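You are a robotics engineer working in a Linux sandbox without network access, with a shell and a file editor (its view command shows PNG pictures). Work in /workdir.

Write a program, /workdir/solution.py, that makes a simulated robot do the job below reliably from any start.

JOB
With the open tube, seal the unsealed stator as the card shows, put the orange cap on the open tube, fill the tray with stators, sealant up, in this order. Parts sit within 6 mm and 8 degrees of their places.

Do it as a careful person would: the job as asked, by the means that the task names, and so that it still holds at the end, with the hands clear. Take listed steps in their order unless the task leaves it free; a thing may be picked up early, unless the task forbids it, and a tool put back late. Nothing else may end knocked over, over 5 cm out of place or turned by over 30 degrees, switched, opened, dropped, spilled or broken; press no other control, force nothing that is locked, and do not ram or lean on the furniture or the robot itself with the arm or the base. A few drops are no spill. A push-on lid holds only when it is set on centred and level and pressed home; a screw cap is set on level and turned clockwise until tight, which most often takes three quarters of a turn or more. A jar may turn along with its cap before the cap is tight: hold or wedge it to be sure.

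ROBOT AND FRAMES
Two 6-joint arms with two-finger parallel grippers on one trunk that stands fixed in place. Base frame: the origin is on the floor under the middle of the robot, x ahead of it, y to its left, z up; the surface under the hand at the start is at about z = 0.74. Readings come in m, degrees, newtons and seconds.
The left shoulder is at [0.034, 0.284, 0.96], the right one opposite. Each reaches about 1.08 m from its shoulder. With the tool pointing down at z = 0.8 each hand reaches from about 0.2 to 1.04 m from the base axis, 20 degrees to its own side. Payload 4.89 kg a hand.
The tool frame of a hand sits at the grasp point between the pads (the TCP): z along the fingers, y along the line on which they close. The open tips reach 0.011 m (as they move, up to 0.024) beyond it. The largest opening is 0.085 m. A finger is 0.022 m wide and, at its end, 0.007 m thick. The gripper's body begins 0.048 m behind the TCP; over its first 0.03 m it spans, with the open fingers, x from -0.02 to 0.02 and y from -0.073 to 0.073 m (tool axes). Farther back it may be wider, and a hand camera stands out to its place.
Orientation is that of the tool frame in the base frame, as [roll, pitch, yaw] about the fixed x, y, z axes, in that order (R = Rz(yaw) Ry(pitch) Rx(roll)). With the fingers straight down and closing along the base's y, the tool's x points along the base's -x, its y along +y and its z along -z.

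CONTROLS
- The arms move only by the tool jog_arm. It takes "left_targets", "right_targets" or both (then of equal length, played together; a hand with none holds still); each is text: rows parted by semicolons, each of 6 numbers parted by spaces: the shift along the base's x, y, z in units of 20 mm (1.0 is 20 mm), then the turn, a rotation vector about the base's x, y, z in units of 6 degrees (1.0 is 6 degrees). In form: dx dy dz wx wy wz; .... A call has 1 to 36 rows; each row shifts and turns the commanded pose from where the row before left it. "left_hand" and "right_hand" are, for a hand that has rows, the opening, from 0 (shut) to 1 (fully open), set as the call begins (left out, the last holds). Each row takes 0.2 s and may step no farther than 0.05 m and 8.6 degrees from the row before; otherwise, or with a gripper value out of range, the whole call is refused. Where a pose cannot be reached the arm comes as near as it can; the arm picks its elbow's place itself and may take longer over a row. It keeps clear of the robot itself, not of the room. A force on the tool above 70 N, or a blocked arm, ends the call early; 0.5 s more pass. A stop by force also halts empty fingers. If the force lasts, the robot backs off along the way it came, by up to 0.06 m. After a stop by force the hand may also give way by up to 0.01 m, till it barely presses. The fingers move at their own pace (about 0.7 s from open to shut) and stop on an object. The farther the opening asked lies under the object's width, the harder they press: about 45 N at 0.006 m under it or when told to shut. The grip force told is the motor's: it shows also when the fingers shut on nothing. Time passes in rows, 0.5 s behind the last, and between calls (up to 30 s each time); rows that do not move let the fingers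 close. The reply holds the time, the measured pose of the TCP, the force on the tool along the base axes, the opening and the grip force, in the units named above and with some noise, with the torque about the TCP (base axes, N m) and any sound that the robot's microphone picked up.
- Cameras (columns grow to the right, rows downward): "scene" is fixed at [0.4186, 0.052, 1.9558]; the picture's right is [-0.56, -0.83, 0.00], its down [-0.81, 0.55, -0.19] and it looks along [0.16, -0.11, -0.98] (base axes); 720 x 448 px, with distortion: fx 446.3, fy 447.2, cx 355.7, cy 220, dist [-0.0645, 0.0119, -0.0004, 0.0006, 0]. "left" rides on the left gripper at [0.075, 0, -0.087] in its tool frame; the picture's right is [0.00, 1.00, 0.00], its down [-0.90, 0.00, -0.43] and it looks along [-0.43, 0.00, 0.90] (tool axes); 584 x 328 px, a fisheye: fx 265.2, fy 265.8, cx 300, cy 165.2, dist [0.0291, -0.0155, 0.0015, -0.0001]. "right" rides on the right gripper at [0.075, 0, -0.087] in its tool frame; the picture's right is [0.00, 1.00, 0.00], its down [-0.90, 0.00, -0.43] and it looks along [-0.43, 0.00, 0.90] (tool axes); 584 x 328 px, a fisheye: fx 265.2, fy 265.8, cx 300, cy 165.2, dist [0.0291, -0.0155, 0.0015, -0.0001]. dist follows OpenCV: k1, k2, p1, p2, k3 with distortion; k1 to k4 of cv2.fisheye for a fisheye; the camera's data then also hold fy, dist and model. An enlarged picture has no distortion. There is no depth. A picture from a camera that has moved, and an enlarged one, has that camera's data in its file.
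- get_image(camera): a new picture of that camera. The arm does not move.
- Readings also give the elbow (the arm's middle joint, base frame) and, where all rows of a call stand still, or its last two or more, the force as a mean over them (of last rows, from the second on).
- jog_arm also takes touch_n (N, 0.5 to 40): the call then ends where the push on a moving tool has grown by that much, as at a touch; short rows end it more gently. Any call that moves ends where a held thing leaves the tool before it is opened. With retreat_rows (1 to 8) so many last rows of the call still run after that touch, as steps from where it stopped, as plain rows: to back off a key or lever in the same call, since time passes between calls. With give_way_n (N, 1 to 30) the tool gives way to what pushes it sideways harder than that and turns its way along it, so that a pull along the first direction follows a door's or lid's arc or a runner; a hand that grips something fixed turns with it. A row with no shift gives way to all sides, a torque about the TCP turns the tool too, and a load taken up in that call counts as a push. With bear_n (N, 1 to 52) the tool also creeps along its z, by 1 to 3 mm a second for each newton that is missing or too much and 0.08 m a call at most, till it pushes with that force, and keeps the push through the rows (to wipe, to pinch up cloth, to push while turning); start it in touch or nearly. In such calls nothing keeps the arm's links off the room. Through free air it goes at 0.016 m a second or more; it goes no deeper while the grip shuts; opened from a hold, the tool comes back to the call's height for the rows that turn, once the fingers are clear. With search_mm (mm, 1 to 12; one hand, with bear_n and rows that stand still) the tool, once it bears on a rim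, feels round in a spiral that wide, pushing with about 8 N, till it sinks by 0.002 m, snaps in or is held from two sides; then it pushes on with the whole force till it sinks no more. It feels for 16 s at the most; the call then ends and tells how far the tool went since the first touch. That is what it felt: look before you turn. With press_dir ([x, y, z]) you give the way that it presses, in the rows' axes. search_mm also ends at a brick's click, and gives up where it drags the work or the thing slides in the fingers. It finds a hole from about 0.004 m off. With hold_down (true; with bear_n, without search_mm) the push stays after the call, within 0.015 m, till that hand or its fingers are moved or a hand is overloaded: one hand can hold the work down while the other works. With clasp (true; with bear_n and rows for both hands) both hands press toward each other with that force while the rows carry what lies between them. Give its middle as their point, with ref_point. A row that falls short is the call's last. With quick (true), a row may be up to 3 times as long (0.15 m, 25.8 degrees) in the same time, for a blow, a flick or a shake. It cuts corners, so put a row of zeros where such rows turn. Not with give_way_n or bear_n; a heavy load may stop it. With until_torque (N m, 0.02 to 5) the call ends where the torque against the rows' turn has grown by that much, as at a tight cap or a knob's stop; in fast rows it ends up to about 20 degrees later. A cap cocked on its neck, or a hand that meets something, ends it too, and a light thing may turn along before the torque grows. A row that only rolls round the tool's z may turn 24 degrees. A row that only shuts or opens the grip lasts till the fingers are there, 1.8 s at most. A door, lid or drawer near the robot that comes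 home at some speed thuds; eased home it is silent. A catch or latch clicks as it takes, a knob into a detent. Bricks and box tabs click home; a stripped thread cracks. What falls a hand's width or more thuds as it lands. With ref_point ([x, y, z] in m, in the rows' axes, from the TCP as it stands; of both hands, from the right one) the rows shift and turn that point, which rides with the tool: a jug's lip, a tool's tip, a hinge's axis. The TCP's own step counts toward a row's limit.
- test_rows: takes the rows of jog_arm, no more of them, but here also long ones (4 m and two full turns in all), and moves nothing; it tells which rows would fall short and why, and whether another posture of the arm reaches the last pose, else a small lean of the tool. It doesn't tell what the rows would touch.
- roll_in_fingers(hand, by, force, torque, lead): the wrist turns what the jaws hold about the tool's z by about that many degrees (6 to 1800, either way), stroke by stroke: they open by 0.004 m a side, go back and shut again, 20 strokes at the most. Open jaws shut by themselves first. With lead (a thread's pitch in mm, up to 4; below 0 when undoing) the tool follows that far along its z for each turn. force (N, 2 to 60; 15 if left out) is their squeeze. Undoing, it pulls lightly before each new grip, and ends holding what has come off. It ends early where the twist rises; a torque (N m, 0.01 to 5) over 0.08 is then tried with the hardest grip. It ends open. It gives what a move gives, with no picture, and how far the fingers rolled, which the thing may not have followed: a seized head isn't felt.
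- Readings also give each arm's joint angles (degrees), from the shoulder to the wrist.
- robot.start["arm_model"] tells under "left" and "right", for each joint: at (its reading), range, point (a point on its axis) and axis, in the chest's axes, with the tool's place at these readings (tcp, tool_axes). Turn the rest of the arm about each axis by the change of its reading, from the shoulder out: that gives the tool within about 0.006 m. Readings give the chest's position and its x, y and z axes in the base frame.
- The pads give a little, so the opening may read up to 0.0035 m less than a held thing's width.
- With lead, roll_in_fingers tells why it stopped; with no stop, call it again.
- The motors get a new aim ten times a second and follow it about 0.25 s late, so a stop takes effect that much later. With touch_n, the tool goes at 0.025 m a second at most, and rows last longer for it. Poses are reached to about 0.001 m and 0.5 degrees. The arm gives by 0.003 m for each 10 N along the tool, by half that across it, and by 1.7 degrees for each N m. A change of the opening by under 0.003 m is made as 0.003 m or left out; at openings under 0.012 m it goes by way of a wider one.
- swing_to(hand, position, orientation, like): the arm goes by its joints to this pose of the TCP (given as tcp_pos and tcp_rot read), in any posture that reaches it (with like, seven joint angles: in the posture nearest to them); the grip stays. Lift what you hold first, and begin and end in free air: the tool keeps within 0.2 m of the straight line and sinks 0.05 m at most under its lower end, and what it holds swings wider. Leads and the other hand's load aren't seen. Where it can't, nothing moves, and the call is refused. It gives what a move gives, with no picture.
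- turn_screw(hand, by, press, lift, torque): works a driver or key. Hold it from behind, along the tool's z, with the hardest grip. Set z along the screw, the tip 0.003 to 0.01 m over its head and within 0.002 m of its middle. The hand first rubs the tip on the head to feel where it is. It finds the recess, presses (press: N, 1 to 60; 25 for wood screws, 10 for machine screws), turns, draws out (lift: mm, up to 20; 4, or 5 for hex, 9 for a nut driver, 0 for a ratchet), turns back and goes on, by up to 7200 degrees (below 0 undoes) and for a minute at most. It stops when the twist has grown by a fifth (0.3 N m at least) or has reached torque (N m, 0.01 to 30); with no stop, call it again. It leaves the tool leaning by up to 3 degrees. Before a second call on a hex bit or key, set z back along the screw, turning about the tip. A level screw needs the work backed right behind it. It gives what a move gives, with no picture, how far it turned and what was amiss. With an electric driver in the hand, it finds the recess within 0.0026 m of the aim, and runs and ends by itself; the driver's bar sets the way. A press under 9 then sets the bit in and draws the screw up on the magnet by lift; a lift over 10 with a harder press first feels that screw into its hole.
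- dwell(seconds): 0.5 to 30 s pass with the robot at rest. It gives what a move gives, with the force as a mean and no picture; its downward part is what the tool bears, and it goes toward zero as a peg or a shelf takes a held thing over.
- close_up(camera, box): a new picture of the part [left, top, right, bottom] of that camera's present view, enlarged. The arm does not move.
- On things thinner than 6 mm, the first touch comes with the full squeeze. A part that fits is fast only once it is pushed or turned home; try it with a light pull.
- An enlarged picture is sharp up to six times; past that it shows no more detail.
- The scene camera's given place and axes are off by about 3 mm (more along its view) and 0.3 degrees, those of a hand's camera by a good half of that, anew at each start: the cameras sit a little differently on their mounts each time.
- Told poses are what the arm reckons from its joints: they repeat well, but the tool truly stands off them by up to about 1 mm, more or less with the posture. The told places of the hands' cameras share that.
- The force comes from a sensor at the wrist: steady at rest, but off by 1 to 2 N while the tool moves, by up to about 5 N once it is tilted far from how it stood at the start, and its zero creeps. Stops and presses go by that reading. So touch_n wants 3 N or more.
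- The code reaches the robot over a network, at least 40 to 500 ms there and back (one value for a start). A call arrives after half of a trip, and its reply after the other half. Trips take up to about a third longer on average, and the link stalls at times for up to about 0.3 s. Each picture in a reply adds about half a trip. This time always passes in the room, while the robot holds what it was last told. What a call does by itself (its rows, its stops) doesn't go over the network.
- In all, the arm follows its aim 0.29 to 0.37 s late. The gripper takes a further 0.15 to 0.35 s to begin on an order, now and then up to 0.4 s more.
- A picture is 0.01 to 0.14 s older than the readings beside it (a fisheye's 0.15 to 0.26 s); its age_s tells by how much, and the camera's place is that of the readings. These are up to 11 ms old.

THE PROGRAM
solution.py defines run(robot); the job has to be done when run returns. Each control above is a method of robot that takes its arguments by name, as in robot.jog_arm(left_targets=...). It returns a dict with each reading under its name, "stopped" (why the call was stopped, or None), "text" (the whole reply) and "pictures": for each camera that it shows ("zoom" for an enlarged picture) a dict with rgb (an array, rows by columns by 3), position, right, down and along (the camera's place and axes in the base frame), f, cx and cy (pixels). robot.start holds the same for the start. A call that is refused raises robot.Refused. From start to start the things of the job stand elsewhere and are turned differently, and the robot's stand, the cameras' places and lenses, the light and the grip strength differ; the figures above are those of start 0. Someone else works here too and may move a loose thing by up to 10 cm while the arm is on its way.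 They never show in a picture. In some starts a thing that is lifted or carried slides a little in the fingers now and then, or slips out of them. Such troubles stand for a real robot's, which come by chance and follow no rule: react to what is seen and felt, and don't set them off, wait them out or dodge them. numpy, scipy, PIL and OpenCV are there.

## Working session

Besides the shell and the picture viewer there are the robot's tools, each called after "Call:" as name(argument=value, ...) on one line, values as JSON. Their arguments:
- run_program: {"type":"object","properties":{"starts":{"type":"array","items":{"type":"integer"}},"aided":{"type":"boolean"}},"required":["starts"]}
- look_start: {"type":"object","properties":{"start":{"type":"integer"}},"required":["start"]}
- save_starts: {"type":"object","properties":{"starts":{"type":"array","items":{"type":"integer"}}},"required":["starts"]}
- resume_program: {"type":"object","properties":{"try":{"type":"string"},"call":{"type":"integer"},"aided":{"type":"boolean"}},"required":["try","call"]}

Start 0 reads:
clock: 0.0
left_tcp_pos: [0.6527, 0.1698, 1.0069]
left_tcp_rot: [-180.0, 0.0, -180.0]
left_wrist_force: [0.0, 0.0, 0.0]
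left_moment: [0.0, 0.0, 0.0]
left_width: 0.0853
left_gripper_force: 0.2
left_joint angles: [10.8, 21.0, 0.0, 85.0, 106.0, 90.0, 10.8]
left_elbow: [0.2081, 0.3841, 1.357]
right_tcp_pos: [0.6367, -0.3712, 1.0632]
right_tcp_rot: [-179.8, 0.0, -180.0]
right_wrist_force: [0.0, 0.0, 0.0]
right_moment: [0.0, 0.0, 0.0]
right_width: 0.0853
right_gripper_force: 0.0
right_joint angles: [-8.5, 10.6, 0.0, 90.1, 100.7, 90.2, -8.5]
right_elbow: [0.1378, -0.4251, 1.3779]
chest position: [-0.0001, 0.0, 0.9601]
chest axes: [[1.0, -0.0002, 0.0], [0.0002, 1.0, 0.0], [0.0, 0.0, 1.0]]
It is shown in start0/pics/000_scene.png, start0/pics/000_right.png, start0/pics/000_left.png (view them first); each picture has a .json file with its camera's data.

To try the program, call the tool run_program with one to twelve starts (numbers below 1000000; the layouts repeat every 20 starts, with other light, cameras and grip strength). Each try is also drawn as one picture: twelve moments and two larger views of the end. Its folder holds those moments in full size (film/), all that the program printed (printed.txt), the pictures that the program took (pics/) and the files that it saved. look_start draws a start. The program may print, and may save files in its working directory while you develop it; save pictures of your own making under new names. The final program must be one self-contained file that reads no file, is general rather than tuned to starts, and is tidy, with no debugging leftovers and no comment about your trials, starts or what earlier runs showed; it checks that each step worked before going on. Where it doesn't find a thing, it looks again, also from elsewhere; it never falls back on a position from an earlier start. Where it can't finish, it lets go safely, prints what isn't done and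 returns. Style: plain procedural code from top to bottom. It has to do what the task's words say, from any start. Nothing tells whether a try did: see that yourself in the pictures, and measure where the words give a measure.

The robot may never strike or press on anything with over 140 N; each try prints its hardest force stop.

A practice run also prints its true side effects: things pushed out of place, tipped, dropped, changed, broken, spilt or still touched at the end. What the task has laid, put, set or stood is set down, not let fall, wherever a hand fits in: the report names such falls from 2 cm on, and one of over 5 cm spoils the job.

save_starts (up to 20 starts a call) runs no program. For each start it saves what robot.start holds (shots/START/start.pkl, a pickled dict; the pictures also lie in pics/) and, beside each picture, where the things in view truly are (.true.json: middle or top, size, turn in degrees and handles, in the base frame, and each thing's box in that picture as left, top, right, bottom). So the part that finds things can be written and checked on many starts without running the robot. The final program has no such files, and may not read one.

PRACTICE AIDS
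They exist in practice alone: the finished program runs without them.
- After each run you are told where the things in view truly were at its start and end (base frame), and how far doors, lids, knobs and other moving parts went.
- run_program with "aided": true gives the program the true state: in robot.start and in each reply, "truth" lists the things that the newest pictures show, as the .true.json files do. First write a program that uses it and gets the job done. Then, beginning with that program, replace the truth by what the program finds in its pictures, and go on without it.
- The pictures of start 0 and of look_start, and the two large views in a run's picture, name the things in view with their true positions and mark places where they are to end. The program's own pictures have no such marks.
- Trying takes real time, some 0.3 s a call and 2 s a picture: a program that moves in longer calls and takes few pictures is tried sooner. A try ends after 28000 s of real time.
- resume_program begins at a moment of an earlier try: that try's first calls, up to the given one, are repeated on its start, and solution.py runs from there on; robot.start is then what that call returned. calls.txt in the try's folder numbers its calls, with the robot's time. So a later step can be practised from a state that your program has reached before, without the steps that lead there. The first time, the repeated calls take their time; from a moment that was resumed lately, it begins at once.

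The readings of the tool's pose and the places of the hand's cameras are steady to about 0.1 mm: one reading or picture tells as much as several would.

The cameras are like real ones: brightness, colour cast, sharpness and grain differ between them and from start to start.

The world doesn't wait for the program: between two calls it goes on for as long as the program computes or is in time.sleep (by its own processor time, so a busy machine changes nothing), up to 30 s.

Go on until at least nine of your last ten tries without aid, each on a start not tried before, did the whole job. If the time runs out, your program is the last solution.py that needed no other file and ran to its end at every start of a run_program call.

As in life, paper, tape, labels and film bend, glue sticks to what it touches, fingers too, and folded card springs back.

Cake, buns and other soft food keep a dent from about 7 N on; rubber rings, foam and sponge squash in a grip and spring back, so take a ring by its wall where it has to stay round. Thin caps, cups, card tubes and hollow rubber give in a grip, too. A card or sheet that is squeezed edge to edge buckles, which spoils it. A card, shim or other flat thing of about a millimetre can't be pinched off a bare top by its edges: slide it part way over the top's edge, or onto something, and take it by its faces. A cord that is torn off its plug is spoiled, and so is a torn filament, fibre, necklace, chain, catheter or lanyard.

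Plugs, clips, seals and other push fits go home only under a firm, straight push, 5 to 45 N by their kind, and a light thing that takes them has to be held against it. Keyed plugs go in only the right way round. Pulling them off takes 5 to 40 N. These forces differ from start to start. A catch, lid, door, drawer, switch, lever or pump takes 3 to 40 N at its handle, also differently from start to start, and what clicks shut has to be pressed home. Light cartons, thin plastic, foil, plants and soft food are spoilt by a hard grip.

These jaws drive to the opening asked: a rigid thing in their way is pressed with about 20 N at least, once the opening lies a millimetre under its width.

```bash
cd /workdir; ls -laR . | head -50; cat start0/pics/*.json; nproc; free -g; python3 -V
```

```text
.:
total 16
drwxr-xr-x  4 agent agent 4096 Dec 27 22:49 .
drwxr-xr-x 22 root  root  4096 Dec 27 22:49 ..
drwxr-xr-x  2 agent agent 4096 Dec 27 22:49 pics
drwxr-xr-x  3 agent agent 4096 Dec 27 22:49 start0

./pics:
total 8
drwxr-xr-x 2 agent agent 4096 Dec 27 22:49 .
drwxr-xr-x 4 agent agent 4096 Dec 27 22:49 ..

./start0:
total 12
drwxr-xr-x 3 agent agent 4096 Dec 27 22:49 .
drwxr-xr-x 4 agent agent 4096 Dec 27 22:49 ..
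drwxr-xr-x 2 agent agent 4096 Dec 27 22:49 pics

./start0/pics:
total 1084
drwxr-xr-x 2 agent agent   4096 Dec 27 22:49 .
drwxr-xr-x 3 agent agent   4096 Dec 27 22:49 ..
-rw-r--r-- 1 agent agent    272 Jan  1  1970 000_left.json
-rw-r--r-- 1 agent agent 248355 Jan  1  1970 000_left.png
-rw-r--r-- 1 agent agent    274 Jan  1  1970 000_right.json
-rw-r--r-- 1 agent agent 299164 Jan  1  1970 000_right.png
-rw-r--r-- 1 agent agent    275 Jan  1  1970 000_scene.json
-rw-r--r-- 1 agent agent 534518 Jan  1  1970 000_scene.png
{"position": [0.5778, 0.1696, 1.0952], "right": [-0.0006, 1.0, 0.0009], "down": [0.9028, 0.0001, 0.4301], "along": [0.4301, 0.0011, -0.9028], "f": 265.2, "cx": 300.0, "cy": 165.2, "fy": 265.8, "dist": [0.0291, -0.0155, 0.0015, -0.0001], "model": "fisheye", "age_s": 0.188}{"position": [0.561, -0.3706, 1.1511], "right": [-0.0002, 1.0, -0.0021], "down": [0.9027, 0.0011, 0.4304], "along": [0.4304, -0.0018, -0.9027], "f": 265.2, "cx": 300.0, "cy": 165.2, "fy": 265.8, "dist": [0.0291, -0.0155, 0.0015, -0.0001], "model": "fisheye", "age_s": 0.196}{"position": [0.4186, 0.052, 1.9558], "right": [-0.5611, -0.8277, 0.0], "down": [-0.8128, 0.551, -0.1893], "along": [0.1567, -0.1062, -0.9819], "f": 446.3, "cx": 355.7, "cy": 220.0, "fy": 447.2, "dist": [-0.0645, 0.0119, -0.0004, 0.0006, 0], "model": "radial", "age_s": 0.09}2
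               total        used        free      shared  buff/cache   available
Mem:               3           0           3           0           0           3
Swap:              0           0           0
Python 3.13.15
```

View /workdir/start0/pics/000_scene.png

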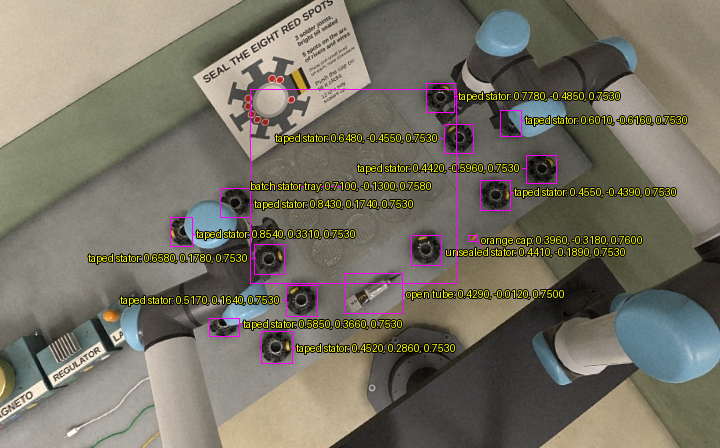

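View /workdir/start0/pics/000_right.png

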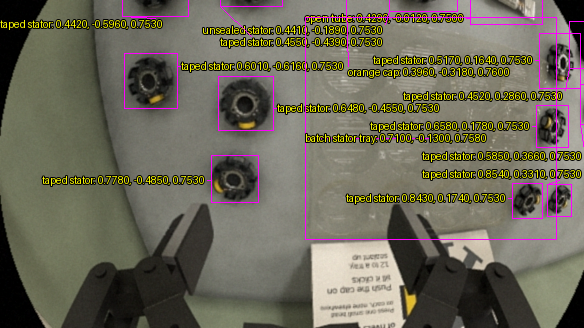

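View /workdir/start0/pics/000_left.png

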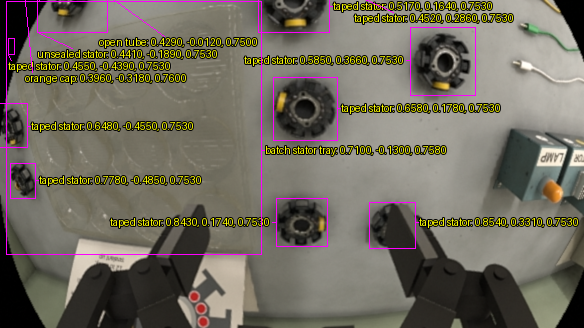

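Call:
save_starts(starts=[0,1,2,3,4,5,6,7,8,9,10,11,12,13,14,15,16,17,18,19])

```text
shots/0: start.pkl, pics/000_scene.true.json, pics/000_right.true.json, pics/000_left.true.json
shots/1: start.pkl, pics/000_scene.true.json, pics/000_right.true.json, pics/000_left.true.json
shots/2: start.pkl, pics/000_scene.true.json, pics/000_right.true.json, pics/000_left.true.json
shots/3: start.pkl, pics/000_scene.true.json, pics/000_right.true.json, pics/000_left.true.json
shots/4: start.pkl, pics/000_scene.true.json, pics/000_right.true.json, pics/000_left.true.json
shots/5: start.pkl, pics/000_scene.true.json, pics/000_right.true.json, pics/000_left.true.json
shots/6: start.pkl, pics/000_scene.true.json, pics/000_right.true.json, pics/000_left.true.json
shots/7: start.pkl, pics/000_scene.true.json, pics/000_right.true.json, pics/000_left.true.json
shots/8: start.pkl, pics/000_scene.true.json, pics/000_right.true.json, pics/000_left.true.json
shots/9: start.pkl, pics/000_scene.true.json, pics/000_right.true.json, pics/000_left.true.json
shots/10: start.pkl, pics/000_scene.true.json, pics/000_right.true.json, pics/000_left.true.json
shots/11: start.pkl, pics/000_scene.true.json, pics/000_right.true.json, pics/000_left.true.json
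shots/12: start.pkl, pics/000_scene.true.json, pics/000_right.true.json, pics/000_left.true.json
shots/13: start.pkl, pics/000_scene.true.json, pics/000_right.true.json, pics/000_left.true.json
shots/14: start.pkl, pics/000_scene.true.json, pics/000_right.true.json, pics/000_left.true.json
shots/15: start.pkl, pics/000_scene.true.json, pics/000_right.true.json, pics/000_left.true.json
shots/16: start.pkl, pics/000_scene.true.json, pics/000_right.true.json, pics/000_left.true.json
shots/17: start.pkl, pics/000_scene.true.json, pics/000_right.true.json, pics/000_left.true.json
shots/18: start.pkl, pics/000_scene.true.json, pics/000_right.true.json, pics/000_left.true.json
shots/19: start.pkl, pics/000_scene.true.json, pics/000_right.true.json, pics/000_left.true.json
```

```bash
cd /workdir; ls -R shots/0; cat shots/0/pics/000_scene.true.json; python3 -c "
import pickle
s=pickle.load(open('shots/0/start.pkl','rb'))
for k,v in s.items():
    if k=='pictures':
        for c,p in v.items():
            print(c,{a:(b.shape if a=='rgb' else b) for a,b in p.items()})
    else: print(k,':',v)
"
```

```text
shots/0:
pics
start.pkl

shots/0/pics:
000_left.json
000_left.png
000_left.true.json
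000_right.json
000_right.png
000_right.true.json
000_scene.json
000_scene.png
000_scene.true.json
{"time_s": 0.0, "things": [{"name": "open tube", "centre": [0.429, -0.012, 0.75], "size": [0.025, 0.038, 0.171], "yaw": -92.0, "tilt": 84, "foot_top_z": [0.728, 0.771], "box": [344, 273, 402, 313]}, {"name": "unsealed stator", "centre": [0.441, -0.189, 0.753], "size": [0.08, 0.08, 0.026], "yaw": -22.0, "tilt": 0, "foot_top_z": [0.74, 0.766], "box": [411, 235, 441, 265]}, {"name": "taped stator", "centre": [0.517, 0.164, 0.753], "size": [0.08, 0.08, 0.026], "yaw": 3.0, "tilt": 0, "foot_top_z": [0.74, 0.766], "box": [286, 285, 317, 316]}, {"name": "taped stator", "centre": [0.658, 0.178, 0.753], "size": [0.08, 0.08, 0.026], "yaw": -105.0, "tilt": 0, "foot_top_z": [0.74, 0.766], "box": [254, 244, 284, 274]}, {"name": "taped stator", "centre": [0.843, 0.174, 0.753], "size": [0.08, 0.08, 0.026], "yaw": 89.0, "tilt": 0, "foot_top_z": [0.74, 0.766], "box": [220, 188, 250, 217]}, {"name": "taped stator", "centre": [0.452, 0.286, 0.753], "size": [0.08, 0.08, 0.026], "yaw": -117.0, "tilt": 0, "foot_top_z": [0.74, 0.766], "box": [261, 331, 292, 363]}, {"name": "taped stator", "centre": [0.585, 0.366, 0.753], "size": [0.08, 0.08, 0.026], "yaw": -1.0, "tilt": 0, "foot_top_z": [0.74, 0.766], "box": [209, 318, 239, 336]}, {"name": "taped stator", "centre": [0.854, 0.331, 0.753], "size": [0.08, 0.08, 0.026], "yaw": 65.0, "tilt": 0, "foot_top_z": [0.74, 0.766], "box": [170, 217, 192, 246]}, {"name": "taped stator", "centre": [0.455, -0.439, 0.753], "size": [0.08, 0.08, 0.026], "yaw": -119.0, "tilt": 0, "foot_top_z": [0.74, 0.766], "box": [480, 180, 510, 210]}, {"name": "taped stator", "centre": [0.648, -0.455, 0.753], "size": [0.08, 0.08, 0.026], "yaw": 0.0, "tilt": 0, "foot_top_z": [0.74, 0.766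], "box": [444, 124, 473, 153]}, {"name": "taped stator", "centre": [0.778, -0.485, 0.753], "size": [0.08, 0.08, 0.026], "yaw": -63.0, "tilt": 0, "foot_top_z": [0.74, 0.766], "box": [426, 83, 454, 112]}, {"name": "taped stator", "centre": [0.442, -0.596, 0.753], "size": [0.08, 0.08, 0.026], "yaw": -85.0, "tilt": 0, "foot_top_z": [0.74, 0.766], "box": [526, 155, 556, 183]}, {"name": "taped stator", "centre": [0.601, -0.616, 0.753], "size": [0.08, 0.08, 0.026], "yaw": 15.0, "tilt": 0, "foot_top_z": [0.74, 0.766], "box": [500, 110, 521, 136]}, {"name": "orange cap", "centre": [0.396, -0.318, 0.76], "size": [0.014, 0.014, 0.04], "yaw": -96.0, "tilt": 0, "foot_top_z": [0.74, 0.78], "box": [469, 235, 477, 241]}, {"name": "batch stator tray", "centre": [0.71, -0.13, 0.758], "size": [0.381, 0.461, 0.036], "yaw": 0.0, "tilt": 0, "foot_top_z": [0.74, 0.776], "box": [250, 89, 456, 283]}]}stopped : None
text : clock: 0.0
left_tcp_pos: [0.6527, 0.1698, 1.0069]
left_tcp_rot: [-180.0, 0.0, -180.0]
left_wrist_force: [0.0, 0.0, 0.0]
left_moment: [0.0, 0.0, 0.0]
left_width: 0.0853
left_gripper_force: 0.2
left_joint angles: [10.8, 21.0, 0.0, 85.0, 106.0, 90.0, 10.8]
left_elbow: [0.2081, 0.3841, 1.357]
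right_tcp_pos: [0.6367, -0.3712, 1.0632]
right_tcp_rot: [-179.8, 0.0, -180.0]
right_wrist_force: [0.0, 0.0, 0.0]
right_moment: [0.0, 0.0, 0.0]
right_width: 0.0853
right_gripper_force: 0.0
right_joint angles: [-8.5, 10.6, 0.0, 90.1, 100.7, 90.2, -8.5]
right_elbow: [0.1378, -0.4251, 1.3779]
chest position: [-0.0001, 0.0, 0.9601]
chest axes: [[1.0, -0.0002, 0.0], [0.0002, 1.0, 0.0], [0.0, 0.0, 1.0]]
clock : 0.0
left_tcp_pos : [0.6527, 0.1698, 1.0069]
left_tcp_rot : [-180.0, 0.0, -180.0]
left_wrist_force : [0.0, 0.0, 0.0]
left_moment : [0.0, 0.0, 0.0]
left_width : 0.0853
left_gripper_force : 0.2
left_joint angles : [10.8, 21.0, 0.0, 85.0, 106.0, 90.0, 10.8]
left_elbow : [0.2081, 0.3841, 1.357]
right_tcp_pos : [0.6367, -0.3712, 1.0632]
right_tcp_rot : [-179.8, 0.0, -180.0]
right_wrist_force : [0.0, 0.0, 0.0]
right_moment : [0.0, 0.0, 0.0]
right_width : 0.0853
right_gripper_force : 0.0
right_joint angles : [-8.5, 10.6, 0.0, 90.1, 100.7, 90.2, -8.5]
right_elbow : [0.1378, -0.4251, 1.3779]
chest position : [-0.0001, 0.0, 0.9601]
chest axes : [[1.0, -0.0002, 0.0], [0.0002, 1.0, 0.0], [0.0, 0.0, 1.0]]
scene {'position': array([0.4186, 0.052 , 1.9558]), 'right': array([-0.5611, -0.8277,  0.    ]), 'down': array([-0.8128,  0.551 , -0.1893]), 'along': array([ 0.1567, -0.1062, -0.9819]), 'f': 446.3, 'cx': 355.7, 'cy': 220.0, 'fy': 447.2, 'dist': array([-0.0645,  0.0119, -0.0004,  0.0006,  0.    ]), 'model': 'radial', 'age_s': 0.09, 'rgb': (448, 720, 3)}
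right {'position': array([ 0.561 , -0.3706,  1.1511]), 'right': array([-2.0e-04,  1.0e+00, -2.1e-03]), 'down': array([0.9027, 0.0011, 0.4304]), 'along': array([ 0.4304, -0.0018, -0.9027]), 'f': 265.2, 'cx': 300.0, 'cy': 165.2, 'fy': 265.8, 'dist': array([ 0.0291, -0.0155,  0.0015, -0.0001]), 'model': 'fisheye', 'age_s': 0.196, 'rgb': (328, 584, 3)}
left {'position': array([0.5778, 0.1696, 1.0952]), 'right': array([-6.e-04,  1.e+00,  9.e-04]), 'down': array([9.028e-01, 1.000e-04, 4.301e-01]), 'along': array([ 0.4301,  0.0011, -0.9028]), 'f': 265.2, 'cx': 300.0, 'cy': 165.2, 'fy': 265.8, 'dist': array([ 0.0291, -0.0155,  0.0015, -0.0001]), 'model': 'fisheye', 'age_s': 0.188, 'rgb': (328, 584, 3)}
arm_model : {'left': {'at': [10.85, 20.99, 0.0, 84.98, 105.97, 90.0, 10.85], 'range': [[-170.0, 170.0], [-95.0, 112.0], [0.0, 0.0], [2.0, 164.0], [-66.0, 273.0], [-170.0, 170.0], [-175.0, 175.0]], 'point': [[0.06, 0.42, 0.0], [0.034, 0.2845, 0.0], [0.034, 0.2845, 0.0], [0.2082, 0.3845, 0.3968], [0.5783, 0.3135, 0.2889], [0.5544, 0.1888, 0.2889], [0.6526, 0.17, 0.1889]], 'axis': [[0.0, 0.0, -1.0], [0.1882, 0.9821, 0.0], [0.0, 0.0, 0.0], [0.1882, 0.9821, 0.0], [-0.1882, -0.9821, 0.0], [0.9821, -0.1882, 0.0], [0.0, 0.0, 1.0]], 'slides': [False, False, False, False, False, False, False], 'tcp': [0.6526, 0.17, 0.0469], 'tool_axes': [[-1.0, 0.0, 0.0], [0.0, 1.0, 0.0], [0.0, 0.0, -1.0]]}, 'right': {'at': [-8.47, 10.57, 0.0, 90.11, 100.75, 90.16, -8.45], 'range': [[-170.0, 170.0], [-95.0, 112.0], [0.0, 0.0], [2.0, 164.0], [-66.0, 273.0], [-170.0, 170.0], [-175.0, 175.0]], 'point': [[0.06, -0.42, 0.0], [0.0803, -0.2835, 0.0], [0.0803, -0.2835, 0.0], [0.1382, -0.4246, 0.4178], [0.5192, -0.4813, 0.3451], [0.5379, -0.3557, 0.3451], [0.6369, -0.3708, 0.2452]], 'axis': [[0.0, 0.0, 1.0], [0.1474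, 0.9891, 0.0], [0.0, 0.0, 0.0], [0.1474, 0.9891, 0.0], [-0.1474, -0.9891, 0.0], [-0.9891, 0.1474, -0.0011], [0.0006, -0.0029, -1.0]], 'slides': [False, False, False, False, False, False, False], 'tcp': [0.6369, -0.3712, 0.1032], 'tool_axes': [[-1.0, 0.0004, -0.0006], [0.0004, 1.0, -0.0029], [0.0006, -0.0029, -1.0]]}}
```

```bash
cd /workdir; python3 -c "
import json
for i in range(20):
    t=json.load(open(f'shots/{i}/pics/000_scene.true.json'))['things']
    print('---',i, len(t))
    for x in t:
        if x['name']!='taped stator': print('  ',x['name'],x['centre'],x['size'],x['yaw'],x['tilt'],x['foot_top_z'], {k:v for k,v in x.items() if k not in ('name','centre','size','yaw','tilt','foot_top_z','box')})
    print('  ',[(x['centre'][0],x['centre'][1],x['tilt']) for x in t if x['name']=='taped stator'])
"
python3 -c "
import cv2,numpy as np
for k in range(2):
  ims=[cv2.imread(f'/workdir/shots/{i}/pics/000_scene.png') for i in range(k*6,k*6+6)]
  cv2.imwrite(f'/tmp/m{k}.png',np.vstack([np.hstack(ims[j*2:j*2+2]) for j in range(3)]))
"
```

```text
--- 0 15
   open tube [0.429, -0.012, 0.75] [0.025, 0.038, 0.171] -92.0 84 [0.728, 0.771] {}
   unsealed stator [0.441, -0.189, 0.753] [0.08, 0.08, 0.026] -22.0 0 [0.74, 0.766] {}
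   orange cap [0.396, -0.318, 0.76] [0.014, 0.014, 0.04] -96.0 0 [0.74, 0.78] {}
   batch stator tray [0.71, -0.13, 0.758] [0.381, 0.461, 0.036] 0.0 0 [0.74, 0.776] {}
   [(0.517, 0.164, 0), (0.658, 0.178, 0), (0.843, 0.174, 0), (0.452, 0.286, 0), (0.585, 0.366, 0), (0.854, 0.331, 0), (0.455, -0.439, 0), (0.648, -0.455, 0), (0.778, -0.485, 0), (0.442, -0.596, 0), (0.601, -0.616, 0)]
--- 1 15
   open tube [0.486, -0.065, 0.75] [0.025, 0.038, 0.171] -94.0 84 [0.728, 0.771] {}
   unsealed stator [0.505, -0.228, 0.753] [0.08, 0.08, 0.026] 15.0 0 [0.74, 0.766] {}
   orange cap [0.442, -0.369, 0.76] [0.014, 0.014, 0.04] -98.0 0 [0.74, 0.78] {}
   batch stator tray [0.76, -0.13, 0.758] [0.381, 0.461, 0.036] 0.0 0 [0.74, 0.776] {}
   [(0.537, 0.23, 0), (0.676, 0.222, 0), (0.852, 0.21, 0), (0.517, 0.378, 0), (0.692, 0.348, 0), (0.889, 0.348, 0), (0.501, -0.477, 0), (0.645, -0.477, 0), (0.94, -0.445, 0), (0.547, -0.606, 0), (0.76, -0.589, 0)]
--- 2 15
   open tube [0.455, 0.099, 0.75] [0.025, 0.038, 0.171] -82.0 84 [0.728, 0.771] {}
   unsealed stator [0.449, -0.102, 0.753] [0.08, 0.08, 0.026] 65.0 0 [0.74, 0.766] {}
   orange cap [0.476, -0.208, 0.76] [0.014, 0.014, 0.04] -86.0 0 [0.74, 0.78] {}
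   batch stator tray [0.71, -0.03, 0.758] [0.381, 0.461, 0.036] 0.0 0 [0.74, 0.776] {}
   [(0.491, 0.265, 0), (0.603, 0.311, 0), (0.744, 0.267, 0), (0.456, 0.432, 0), (0.672, 0.47, 0), (0.93, 0.38, 0), (0.449, -0.309, 0), (0.607, -0.37, 0), (0.816, -0.365, 0), (0.486, -0.439, 0), (0.624, -0.548, 0)]
--- 3 15
   open tube [0.496, 0.051, 0.75] [0.025, 0.038, 0.171] -80.0 84 [0.728, 0.771] {}
   unsealed stator [0.487, -0.155, 0.753] [0.08, 0.08, 0.026] -94.0 0 [0.74, 0.766] {}
   orange cap [0.525, -0.256, 0.76] [0.014, 0.014, 0.04] -84.0 0 [0.74, 0.78] {}
   batch stator tray [0.76, -0.08, 0.758] [0.381, 0.461, 0.036] 0.0 0 [0.74, 0.776] {}
   [(0.517, 0.279, 0), (0.644, 0.216, 0), (0.906, 0.233, 0), (0.615, 0.486, 0), (0.662, 0.336, 0), (0.855, 0.406, 0), (0.625, -0.418, 0), (0.811, -0.385, 0), (0.838, -0.536, 0), (0.495, -0.599, 0), (0.668, -0.544, 0)]
--- 4 15
   open tube [0.406, 0.021, 0.75] [0.025, 0.038, 0.171] -80.0 84 [0.728, 0.771] {}
   unsealed stator [0.412, -0.129, 0.753] [0.08, 0.08, 0.026] -4.0 0 [0.74, 0.766] {}
   batch stator tray [0.66, -0.08, 0.758] [0.381, 0.461, 0.036] 0.0 0 [0.74, 0.776] {}
   orange cap [0.436, -0.285, 0.76] [0.014, 0.014, 0.04] -84.0 0 [0.74, 0.78] {}
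   [(0.424, 0.23, 0), (0.651, 0.259, 0), (0.786, 0.262, 0), (0.384, 0.366, 0), (0.567, 0.458, 0), (0.712, 0.387, 0), (0.415, -0.373, 0), (0.557, -0.397, 0), (0.752, -0.432, 0), (0.466, -0.537, 0), (0.628, -0.544, 0)]
--- 5 16
   open tube [0.514, 0.086, 0.75] [0.025, 0.038, 0.171] -92.0 84 [0.728, 0.771] {}
   unsealed stator [0.457, -0.104, 0.753] [0.08, 0.08, 0.026] -87.0 0 [0.74, 0.766] {}
   orange cap [0.482, -0.219, 0.76] [0.014, 0.014, 0.04] -96.0 0 [0.74, 0.78] {}
   batch stator tray [0.76, -0.08, 0.758] [0.381, 0.461, 0.036] 0.0 0 [0.74, 0.776] {}
   white plug [0.615, 0.58, 0.746] [0.012, 0.012, 0.05] 90.0 90 [0.74, 0.752] {}
   [(0.493, 0.252, 0), (0.642, 0.236, 0), (0.754, 0.222, 0), (0.534, 0.404, 0), (0.7, 0.426, 0), (0.842, 0.375, 0), (0.52, -0.403, 0), (0.649, -0.392, 0), (0.902, -0.415, 0), (0.511, -0.573, 0), (0.752, -0.555, 0)]
--- 6 15
   open tube [0.41, 0.069, 0.75] [0.025, 0.038, 0.171] -96.0 84 [0.728, 0.771] {}
   unsealed stator [0.403, -0.126, 0.753] [0.08, 0.08, 0.026] -79.0 0 [0.74, 0.766] {}
   orange cap [0.353, -0.233, 0.76] [0.014, 0.014, 0.04] -100.0 0 [0.74, 0.78] {}
   batch stator tray [0.66, -0.03, 0.758] [0.381, 0.461, 0.036] 0.0 0 [0.74, 0.776] {}
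   [(0.395, 0.28, 0), (0.545, 0.286, 0), (0.677, 0.311, 0), (0.422, 0.401, 0), (0.557, 0.463, 0), (0.753, 0.47, 0), (0.495, -0.419, 0), (0.6, -0.346, 0), (0.722, -0.38, 0), (0.376, -0.471, 0), (0.624, -0.482, 0)]
--- 7 16
   open tube [0.34, 0.035, 0.75] [0.025, 0.038, 0.171] -75.0 84 [0.728, 0.771] {}
   unsealed stator [0.348, -0.18, 0.753] [0.08, 0.08, 0.026] 48.0 0 [0.74, 0.766] {}
   orange cap [0.396, -0.267, 0.76] [0.014, 0.014, 0.04] -79.0 0 [0.74, 0.78] {}
   batch stator tray [0.61, -0.13, 0.758] [0.381, 0.461, 0.036] 0.0 0 [0.74, 0.776] {}
   white plug [0.465, 0.53, 0.746] [0.012, 0.012, 0.05] 90.0 90 [0.74, 0.752] {}
   [(0.332, 0.181, 0), (0.493, 0.156, 0), (0.667, 0.18, 0), (0.374, 0.346, 0), (0.567, 0.34, 0), (0.725, 0.307, 0), (0.342, -0.443, 0), (0.536, -0.447, 0), (0.743, -0.469, 0), (0.373, -0.618, 0), (0.552, -0.582, 0)]
--- 8 15
   open tube [0.472, 0.139, 0.75] [0.025, 0.038, 0.171] -91.0 84 [0.728, 0.771] {}
   unsealed stator [0.49, -0.016, 0.753] [0.08, 0.08, 0.026] -9.0 0 [0.74, 0.766] {}
   orange cap [0.442, -0.167, 0.76] [0.014, 0.014, 0.04] -95.0 0 [0.74, 0.78] {}
   batch stator tray [0.76, 0.02, 0.758] [0.381, 0.461, 0.036] 0.0 0 [0.74, 0.776] {}
   [(0.452, 0.353, 0), (0.675, 0.318, 0), (0.802, 0.371, 0), (0.535, 0.532, 0), (0.564, 0.339, 0), (0.809, 0.53, 0), (0.477, -0.244, 0), (0.594, -0.312, 0), (0.862, -0.399, 0), (0.539, -0.512, 0), (0.736, -0.429, 0)]
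--- 9 15
   open tube [0.512, -0.038, 0.75] [0.025, 0.038, 0.171] -94.0 84 [0.728, 0.771] {}
   unsealed stator [0.475, -0.209, 0.753] [0.08, 0.08, 0.026] -6.0 0 [0.74, 0.766] {}
   batch stator tray [0.76, -0.13, 0.758] [0.381, 0.461, 0.036] 0.0 0 [0.74, 0.776] {}
   orange cap [0.471, -0.343, 0.76] [0.014, 0.014, 0.04] -98.0 0 [0.74, 0.78] {}
   [(0.466, 0.17, 0), (0.732, 0.193, 0), (0.844, 0.175, 0), (0.591, 0.422, 0), (0.611, 0.236, 0), (0.757, 0.334, 0), (0.481, -0.449, 0), (0.61, -0.424, 0), (0.776, -0.44, 0), (0.497, -0.608, 0), (0.681, -0.61, 0)]
--- 10 16
   open tube [0.467, 0.065, 0.75] [0.025, 0.038, 0.171] -87.0 84 [0.728, 0.771] {}
   unsealed stator [0.482, -0.117, 0.753] [0.08, 0.08, 0.026] 143.0 0 [0.74, 0.766] {}
   orange cap [0.458, -0.242, 0.76] [0.014, 0.014, 0.04] -91.0 0 [0.74, 0.78] {}
   batch stator tray [0.76, -0.08, 0.758] [0.381, 0.461, 0.036] 0.0 0 [0.74, 0.776] {}
   white plug [0.615, 0.58, 0.746] [0.012, 0.012, 0.05] 90.0 90 [0.74, 0.752] {}
   [(0.496, 0.238, 0), (0.616, 0.21, 0), (0.893, 0.222, 0), (0.583, 0.469, 0), (0.738, 0.255, 0), (0.752, 0.421, 0), (0.508, -0.392, 0), (0.628, -0.395, 0), (0.868, -0.436, 0), (0.488, -0.605, 0), (0.647, -0.543, 0)]
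--- 11 15
   open tube [0.465, 0.062, 0.75] [0.025, 0.038, 0.171] -83.0 84 [0.728, 0.771] {}
   unsealed stator [0.429, -0.094, 0.753] [0.08, 0.08, 0.026] 7.0 0 [0.74, 0.766] {}
   orange cap [0.481, -0.245, 0.76] [0.014, 0.014, 0.04] -87.0 0 [0.74, 0.78] {}
   batch stator tray [0.71, -0.08, 0.758] [0.381, 0.461, 0.036] 0.0 0 [0.74, 0.776] {}
   [(0.476, 0.249, 0), (0.618, 0.217, 0), (0.836, 0.236, 0), (0.442, 0.38, 0), (0.65, 0.373, 0), (0.779, 0.432, 0), (0.496, -0.427, 0), (0.618, -0.452, 0), (0.783, -0.399, 0), (0.483, -0.571, 0), (0.769, -0.594, 0)]
--- 12 15
   open tube [0.426, 0.008, 0.75] [0.025, 0.038, 0.171] -89.0 84 [0.728, 0.771] {}
   unsealed stator [0.433, -0.204, 0.753] [0.08, 0.08, 0.026] -146.0 0 [0.74, 0.766] {}
   orange cap [0.409, -0.299, 0.76] [0.014, 0.014, 0.04] -93.0 0 [0.74, 0.78] {}
   batch stator tray [0.71, -0.13, 0.758] [0.381, 0.461, 0.036] 0.0 0 [0.74, 0.776] {}
   [(0.462, 0.21, 0), (0.594, 0.183, 0), (0.827, 0.177, 0), (0.457, 0.391, 0), (0.6, 0.323, 0), (0.885, 0.314, 0), (0.471, -0.491, 0), (0.588, -0.482, 0), (0.727, -0.421, 0), (0.453, -0.638, 0), (0.692, -0.609, 0)]
--- 13 15
   open tube [0.43, 0.095, 0.75] [0.025, 0.038, 0.171] -91.0 84 [0.728, 0.771] {}
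   unsealed stator [0.446, -0.094, 0.753] [0.08, 0.08, 0.026] -39.0 0 [0.74, 0.766] {}
   batch stator tray [0.71, -0.03, 0.758] [0.381, 0.461, 0.036] 0.0 0 [0.74, 0.776] {}
   orange cap [0.4, -0.211, 0.76] [0.014, 0.014, 0.04] -95.0 0 [0.74, 0.78] {}
   [(0.454, 0.278, 0), (0.637, 0.293, 0), (0.766, 0.28, 0), (0.437, 0.476, 0), (0.59, 0.484, 0), (0.766, 0.415, 0), (0.48, -0.34, 0), (0.608, -0.35, 0), (0.799, -0.408, 0), (0.466, -0.514, 0), (0.625, -0.5, 0)]
--- 14 16
   open tube [0.401, 0.059, 0.75] [0.025, 0.038, 0.171] -86.0 84 [0.728, 0.771] {}
   unsealed stator [0.385, -0.12, 0.753] [0.08, 0.08, 0.026] 84.0 0 [0.74, 0.766] {}
   batch stator tray [0.66, -0.08, 0.758] [0.381, 0.461, 0.036] 0.0 0 [0.74, 0.776] {}
   orange cap [0.399, -0.248, 0.76] [0.014, 0.014, 0.04] -90.0 0 [0.74, 0.78] {}
   white plug [0.515, 0.58, 0.746] [0.012, 0.012, 0.05] 90.0 90 [0.74, 0.752] {}
   [(0.429, 0.274, 0), (0.59, 0.21, 0), (0.687, 0.206, 0), (0.441, 0.467, 0), (0.558, 0.356, 0), (0.7, 0.415, 0), (0.389, -0.415, 0), (0.587, -0.382, 0), (0.785, -0.398, 0), (0.414, -0.554, 0), (0.657, -0.579, 0)]
--- 15 15
   open tube [0.457, 0.067, 0.75] [0.025, 0.038, 0.171] -82.0 84 [0.728, 0.771] {}
   unsealed stator [0.461, -0.132, 0.753] [0.08, 0.08, 0.026] 179.0 0 [0.74, 0.766] {}
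   orange cap [0.475, -0.24, 0.76] [0.014, 0.014, 0.04] -86.0 0 [0.74, 0.78] {}
   batch stator tray [0.71, -0.08, 0.758] [0.381, 0.461, 0.036] 0.0 0 [0.74, 0.776] {}
   [(0.489, 0.246, 0), (0.6, 0.214, 0), (0.869, 0.251, 0), (0.471, 0.416, 0), (0.636, 0.439, 0), (0.786, 0.409, 0), (0.404, -0.43, 0), (0.66, -0.378, 0), (0.725, -0.525, 0), (0.412, -0.545, 0), (0.607, -0.521, 0)]
--- 16 15
   open tube [0.431, 0.009, 0.75] [0.025, 0.038, 0.171] -88.0 84 [0.728, 0.771] {}
   unsealed stator [0.392, -0.171, 0.753] [0.08, 0.08, 0.026] 87.0 0 [0.74, 0.766] {}
   orange cap [0.42, -0.298, 0.76] [0.014, 0.014, 0.04] -92.0 0 [0.74, 0.78] {}
   batch stator tray [0.66, -0.13, 0.758] [0.381, 0.461, 0.036] 0.0 0 [0.74, 0.776] {}
   [(0.404, 0.177, 0), (0.608, 0.188, 0), (0.811, 0.195, 0), (0.408, 0.346, 0), (0.567, 0.338, 0), (0.676, 0.37, 0), (0.453, -0.438, 0), (0.585, -0.456, 0), (0.727, -0.485, 0), (0.396, -0.592, 0), (0.585, -0.59, 0)]
--- 17 15
   open tube [0.437, 0.172, 0.75] [0.025, 0.038, 0.171] -84.0 84 [0.728, 0.771] {}
   unsealed stator [0.436, 0.004, 0.753] [0.08, 0.08, 0.026] -18.0 0 [0.74, 0.766] {}
   orange cap [0.448, -0.135, 0.76] [0.014, 0.014, 0.04] -88.0 0 [0.74, 0.78] {}
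   batch stator tray [0.71, 0.02, 0.758] [0.381, 0.461, 0.036] 0.0 0 [0.74, 0.776] {}
   [(0.451, 0.345, 0), (0.658, 0.316, 0), (0.848, 0.336, 0), (0.454, 0.496, 0), (0.614, 0.478, 0), (0.737, 0.521, 0), (0.758, -0.31, 0), (0.606, -0.294, 0), (0.596, -0.465, 0), (0.484, -0.476, 0), (0.455, -0.233, 0)]
--- 18 15
   open tube [0.479, -0.048, 0.75] [0.025, 0.038, 0.171] -79.0 84 [0.728, 0.771] {}
   unsealed stator [0.484, -0.21, 0.753] [0.08, 0.08, 0.026] 2.0 0 [0.74, 0.766] {}
   orange cap [0.513, -0.353, 0.76] [0.014, 0.014, 0.04] -83.0 0 [0.74, 0.78] {}
   batch stator tray [0.76, -0.18, 0.758] [0.381, 0.461, 0.036] 0.0 0 [0.74, 0.776] {}
   [(0.481, 0.118, 0), (0.588, 0.111, 0), (0.881, 0.122, 0), (0.566, 0.339, 0), (0.706, 0.218, 0), (0.952, 0.251, 0), (0.531, -0.509, 0), (0.653, -0.507, 0), (0.776, -0.487, 0), (0.518, -0.658, 0), (0.718, -0.649, 0)]
--- 19 16
   open tube [0.422, 0.09, 0.75] [0.025, 0.038, 0.171] -83.0 84 [0.728, 0.771] {}
   unsealed stator [0.395, -0.102, 0.753] [0.08, 0.08, 0.026] 30.0 0 [0.74, 0.766] {}
   orange cap [0.438, -0.218, 0.76] [0.014, 0.014, 0.04] -87.0 0 [0.74, 0.78] {}
   batch stator tray [0.66, -0.03, 0.758] [0.381, 0.461, 0.036] 0.0 0 [0.74, 0.776] {}
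   white plug [0.515, 0.63, 0.746] [0.012, 0.012, 0.05] 90.0 90 [0.74, 0.752] {}
   [(0.415, 0.3, 0), (0.53, 0.276, 0), (0.649, 0.275, 0), (0.414, 0.46, 0), (0.555, 0.39, 0), (0.686, 0.441, 0), (0.387, -0.32, 0), (0.564, -0.337, 0), (0.789, -0.371, 0), (0.43, -0.488, 0), (0.606, -0.493, 0)]
```

View /tmp/m0.png

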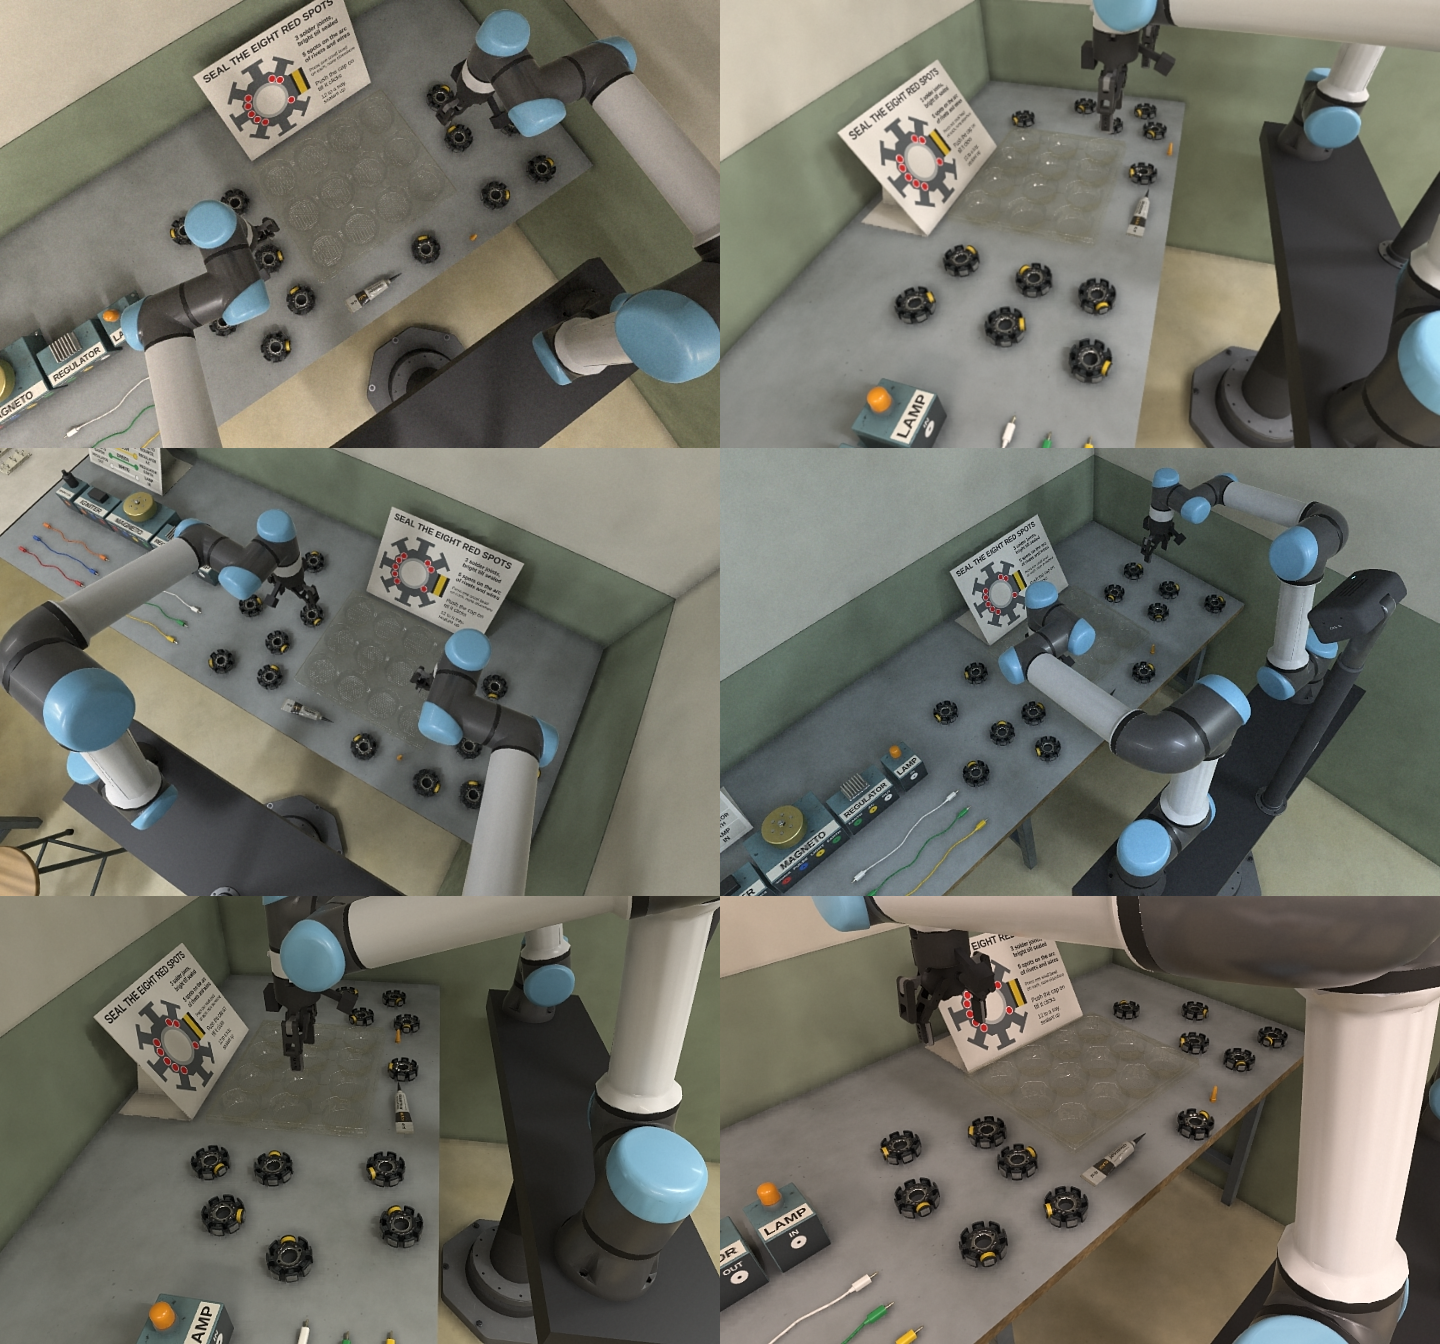

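```bash
cd /workdir; cat > solution.py <<'EOF'
import numpy as np
def run(robot):
    r=robot.close_up(camera="scene", box=[185,0,385,170])
    print(r['text'])
    print({k:v for k,v in r['pictures']['zoom'].items() if k!='rgb'}, r['pictures']['zoom']['rgb'].shape)
    r=robot.close_up(camera="scene", box=[335,255,425,325])
    r=robot.close_up(camera="scene", box=[400,215,490,285])
    r=robot.close_up(camera="scene", box=[250,85,460,285])
    r=robot.close_up(camera="left", box=[260,60,360,150])
    print(r['text'])
    print({k:v for k,v in r['pictures']['zoom'].items() if k!='rgb'}, r['pictures']['zoom']['rgb'].shape)
EOF
```

```text
(no output)
```

Call:
run_program(starts=[0], aided=true)

```text
start 0: the program ran to its end; ended at 1 s after 5 calls; force stops 0; side effects: none; picture: runs/002_start0/film.png
truly, at the start (base frame, m): open tube middle [0.429, -0.012, 0.75], turned -92.0 degrees; unsealed stator middle [0.441, -0.189, 0.753], turned -22.0 degrees; taped stator middle [0.517, 0.164, 0.753], turned 3.0 degrees; taped stator middle [0.658, 0.178, 0.753], turned -105.0 degrees; taped stator middle [0.843, 0.174, 0.753], turned 89.0 degrees; taped stator middle [0.452, 0.286, 0.753], turned -117.0 degrees; taped stator middle [0.585, 0.366, 0.753], turned -1.0 degrees; taped stator middle [0.854, 0.331, 0.753], turned 65.0 degrees; taped stator middle [0.455, -0.439, 0.753], turned -119.0 degrees; taped stator middle [0.648, -0.455, 0.753], turned 0.0 degrees; taped stator middle [0.778, -0.485, 0.753], turned -63.0 degrees; taped stator middle [0.442, -0.596, 0.753], turned -85.0 degrees; taped stator middle [0.601, -0.616, 0.753], turned 15.0 degrees; orange cap middle [0.396, -0.318, 0.76], turned -96.0 degrees; batch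 stator tray middle [0.71, -0.13, 0.758], turned 0.0 degrees
truly, at the end (base frame, m): open tube middle [0.429, -0.012, 0.75], turned -92.0 degrees; unsealed stator middle [0.441, -0.189, 0.753], turned -22.0 degrees; taped stator middle [0.517, 0.164, 0.753], turned 3.0 degrees; taped stator middle [0.658, 0.178, 0.753], turned -105.0 degrees; taped stator middle [0.843, 0.174, 0.753], turned 89.0 degrees; taped stator middle [0.452, 0.286, 0.753], turned -117.0 degrees; taped stator middle [0.585, 0.366, 0.753], turned -1.0 degrees; taped stator middle [0.854, 0.331, 0.753], turned 65.0 degrees; taped stator middle [0.455, -0.439, 0.753], turned -119.0 degrees; taped stator middle [0.648, -0.455, 0.753], turned 0.0 degrees; taped stator middle [0.778, -0.485, 0.753], turned -63.0 degrees; taped stator middle [0.442, -0.596, 0.753], turned -85.0 degrees; taped stator middle [0.601, -0.616, 0.753], turned 15.0 degrees; orange cap middle [0.396, -0.318, 0.76], turned -96.0 degrees; batch stator tray middle [0.71, -0.13, 0.758], turned 0.0 degrees
2.57 times; it has an f, cx and cy of its own
{'position': array([0.4186, 0.052 , 1.9558]), 'right': array([-0.5611, -0.8277,  0.    ]), 'down': array([-0.8128,  0.551 , -0.1893]), 'along': array([ 0.1567, -0.1062, -0.9819]), 'f': 1147.7, 'cx': 546.8, 'cy': 578.4, 'age_s': 0.09} (450, 720, 3)
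5.48 times; it has an f, cx and cy of its own
{'position': array([0.5778, 0.1697, 1.0952]), 'right': array([-8.e-04,  1.e+00,  9.e-04]), 'down': array([9.028e-01, 3.000e-04, 4.301e-01]), 'along': array([ 0.4301,  0.0012, -0.9028]), 'f': 1453.3, 'cx': 232.2, 'cy': 641.0, 'age_s': 0.199} (584, 584, 3)
```

```bash
cd /workdir; ls -R runs; cat runs/002_start0/calls.txt; cat runs/002_start0/printed.txt
```

```text
runs:
002_start0

runs/002_start0:
calls.txt
film
film.png
pics
printed.txt
solution.py

runs/002_start0/film:
00_0s.png
01_0s.png
02_0s.png
03_0s.png
04_0s.png
05_0s.png
06_1s.png
07_1s.png
08_1s.png
09_1s.png
10_1s.png
11_1s.png

runs/002_start0/pics:
000_left.json
000_left.png
000_right.json
000_right.png
000_scene.json
000_scene.png
001_zoom.json
001_zoom.png
002_zoom.json
002_zoom.png
003_zoom.json
003_zoom.png
004_zoom.json
004_zoom.png
005_zoom.json
005_zoom.png
1 0.1 s close_up
2 0.3 s close_up
3 0.6 s close_up
4 0.8 s close_up
5 1.0 s close_up
2.57 times; it has an f, cx and cy of its own
{'position': array([0.4186, 0.052 , 1.9558]), 'right': array([-0.5611, -0.8277,  0.    ]), 'down': array([-0.8128,  0.551 , -0.1893]), 'along': array([ 0.1567, -0.1062, -0.9819]), 'f': 1147.7, 'cx': 546.8, 'cy': 578.4, 'age_s': 0.09} (450, 720, 3)
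5.48 times; it has an f, cx and cy of its own
{'position': array([0.5778, 0.1697, 1.0952]), 'right': array([-8.e-04,  1.e+00,  9.e-04]), 'down': array([9.028e-01, 3.000e-04, 4.301e-01]), 'along': array([ 0.4301,  0.0012, -0.9028]), 'f': 1453.3, 'cx': 232.2, 'cy': 641.0, 'age_s': 0.199} (584, 584, 3)
```

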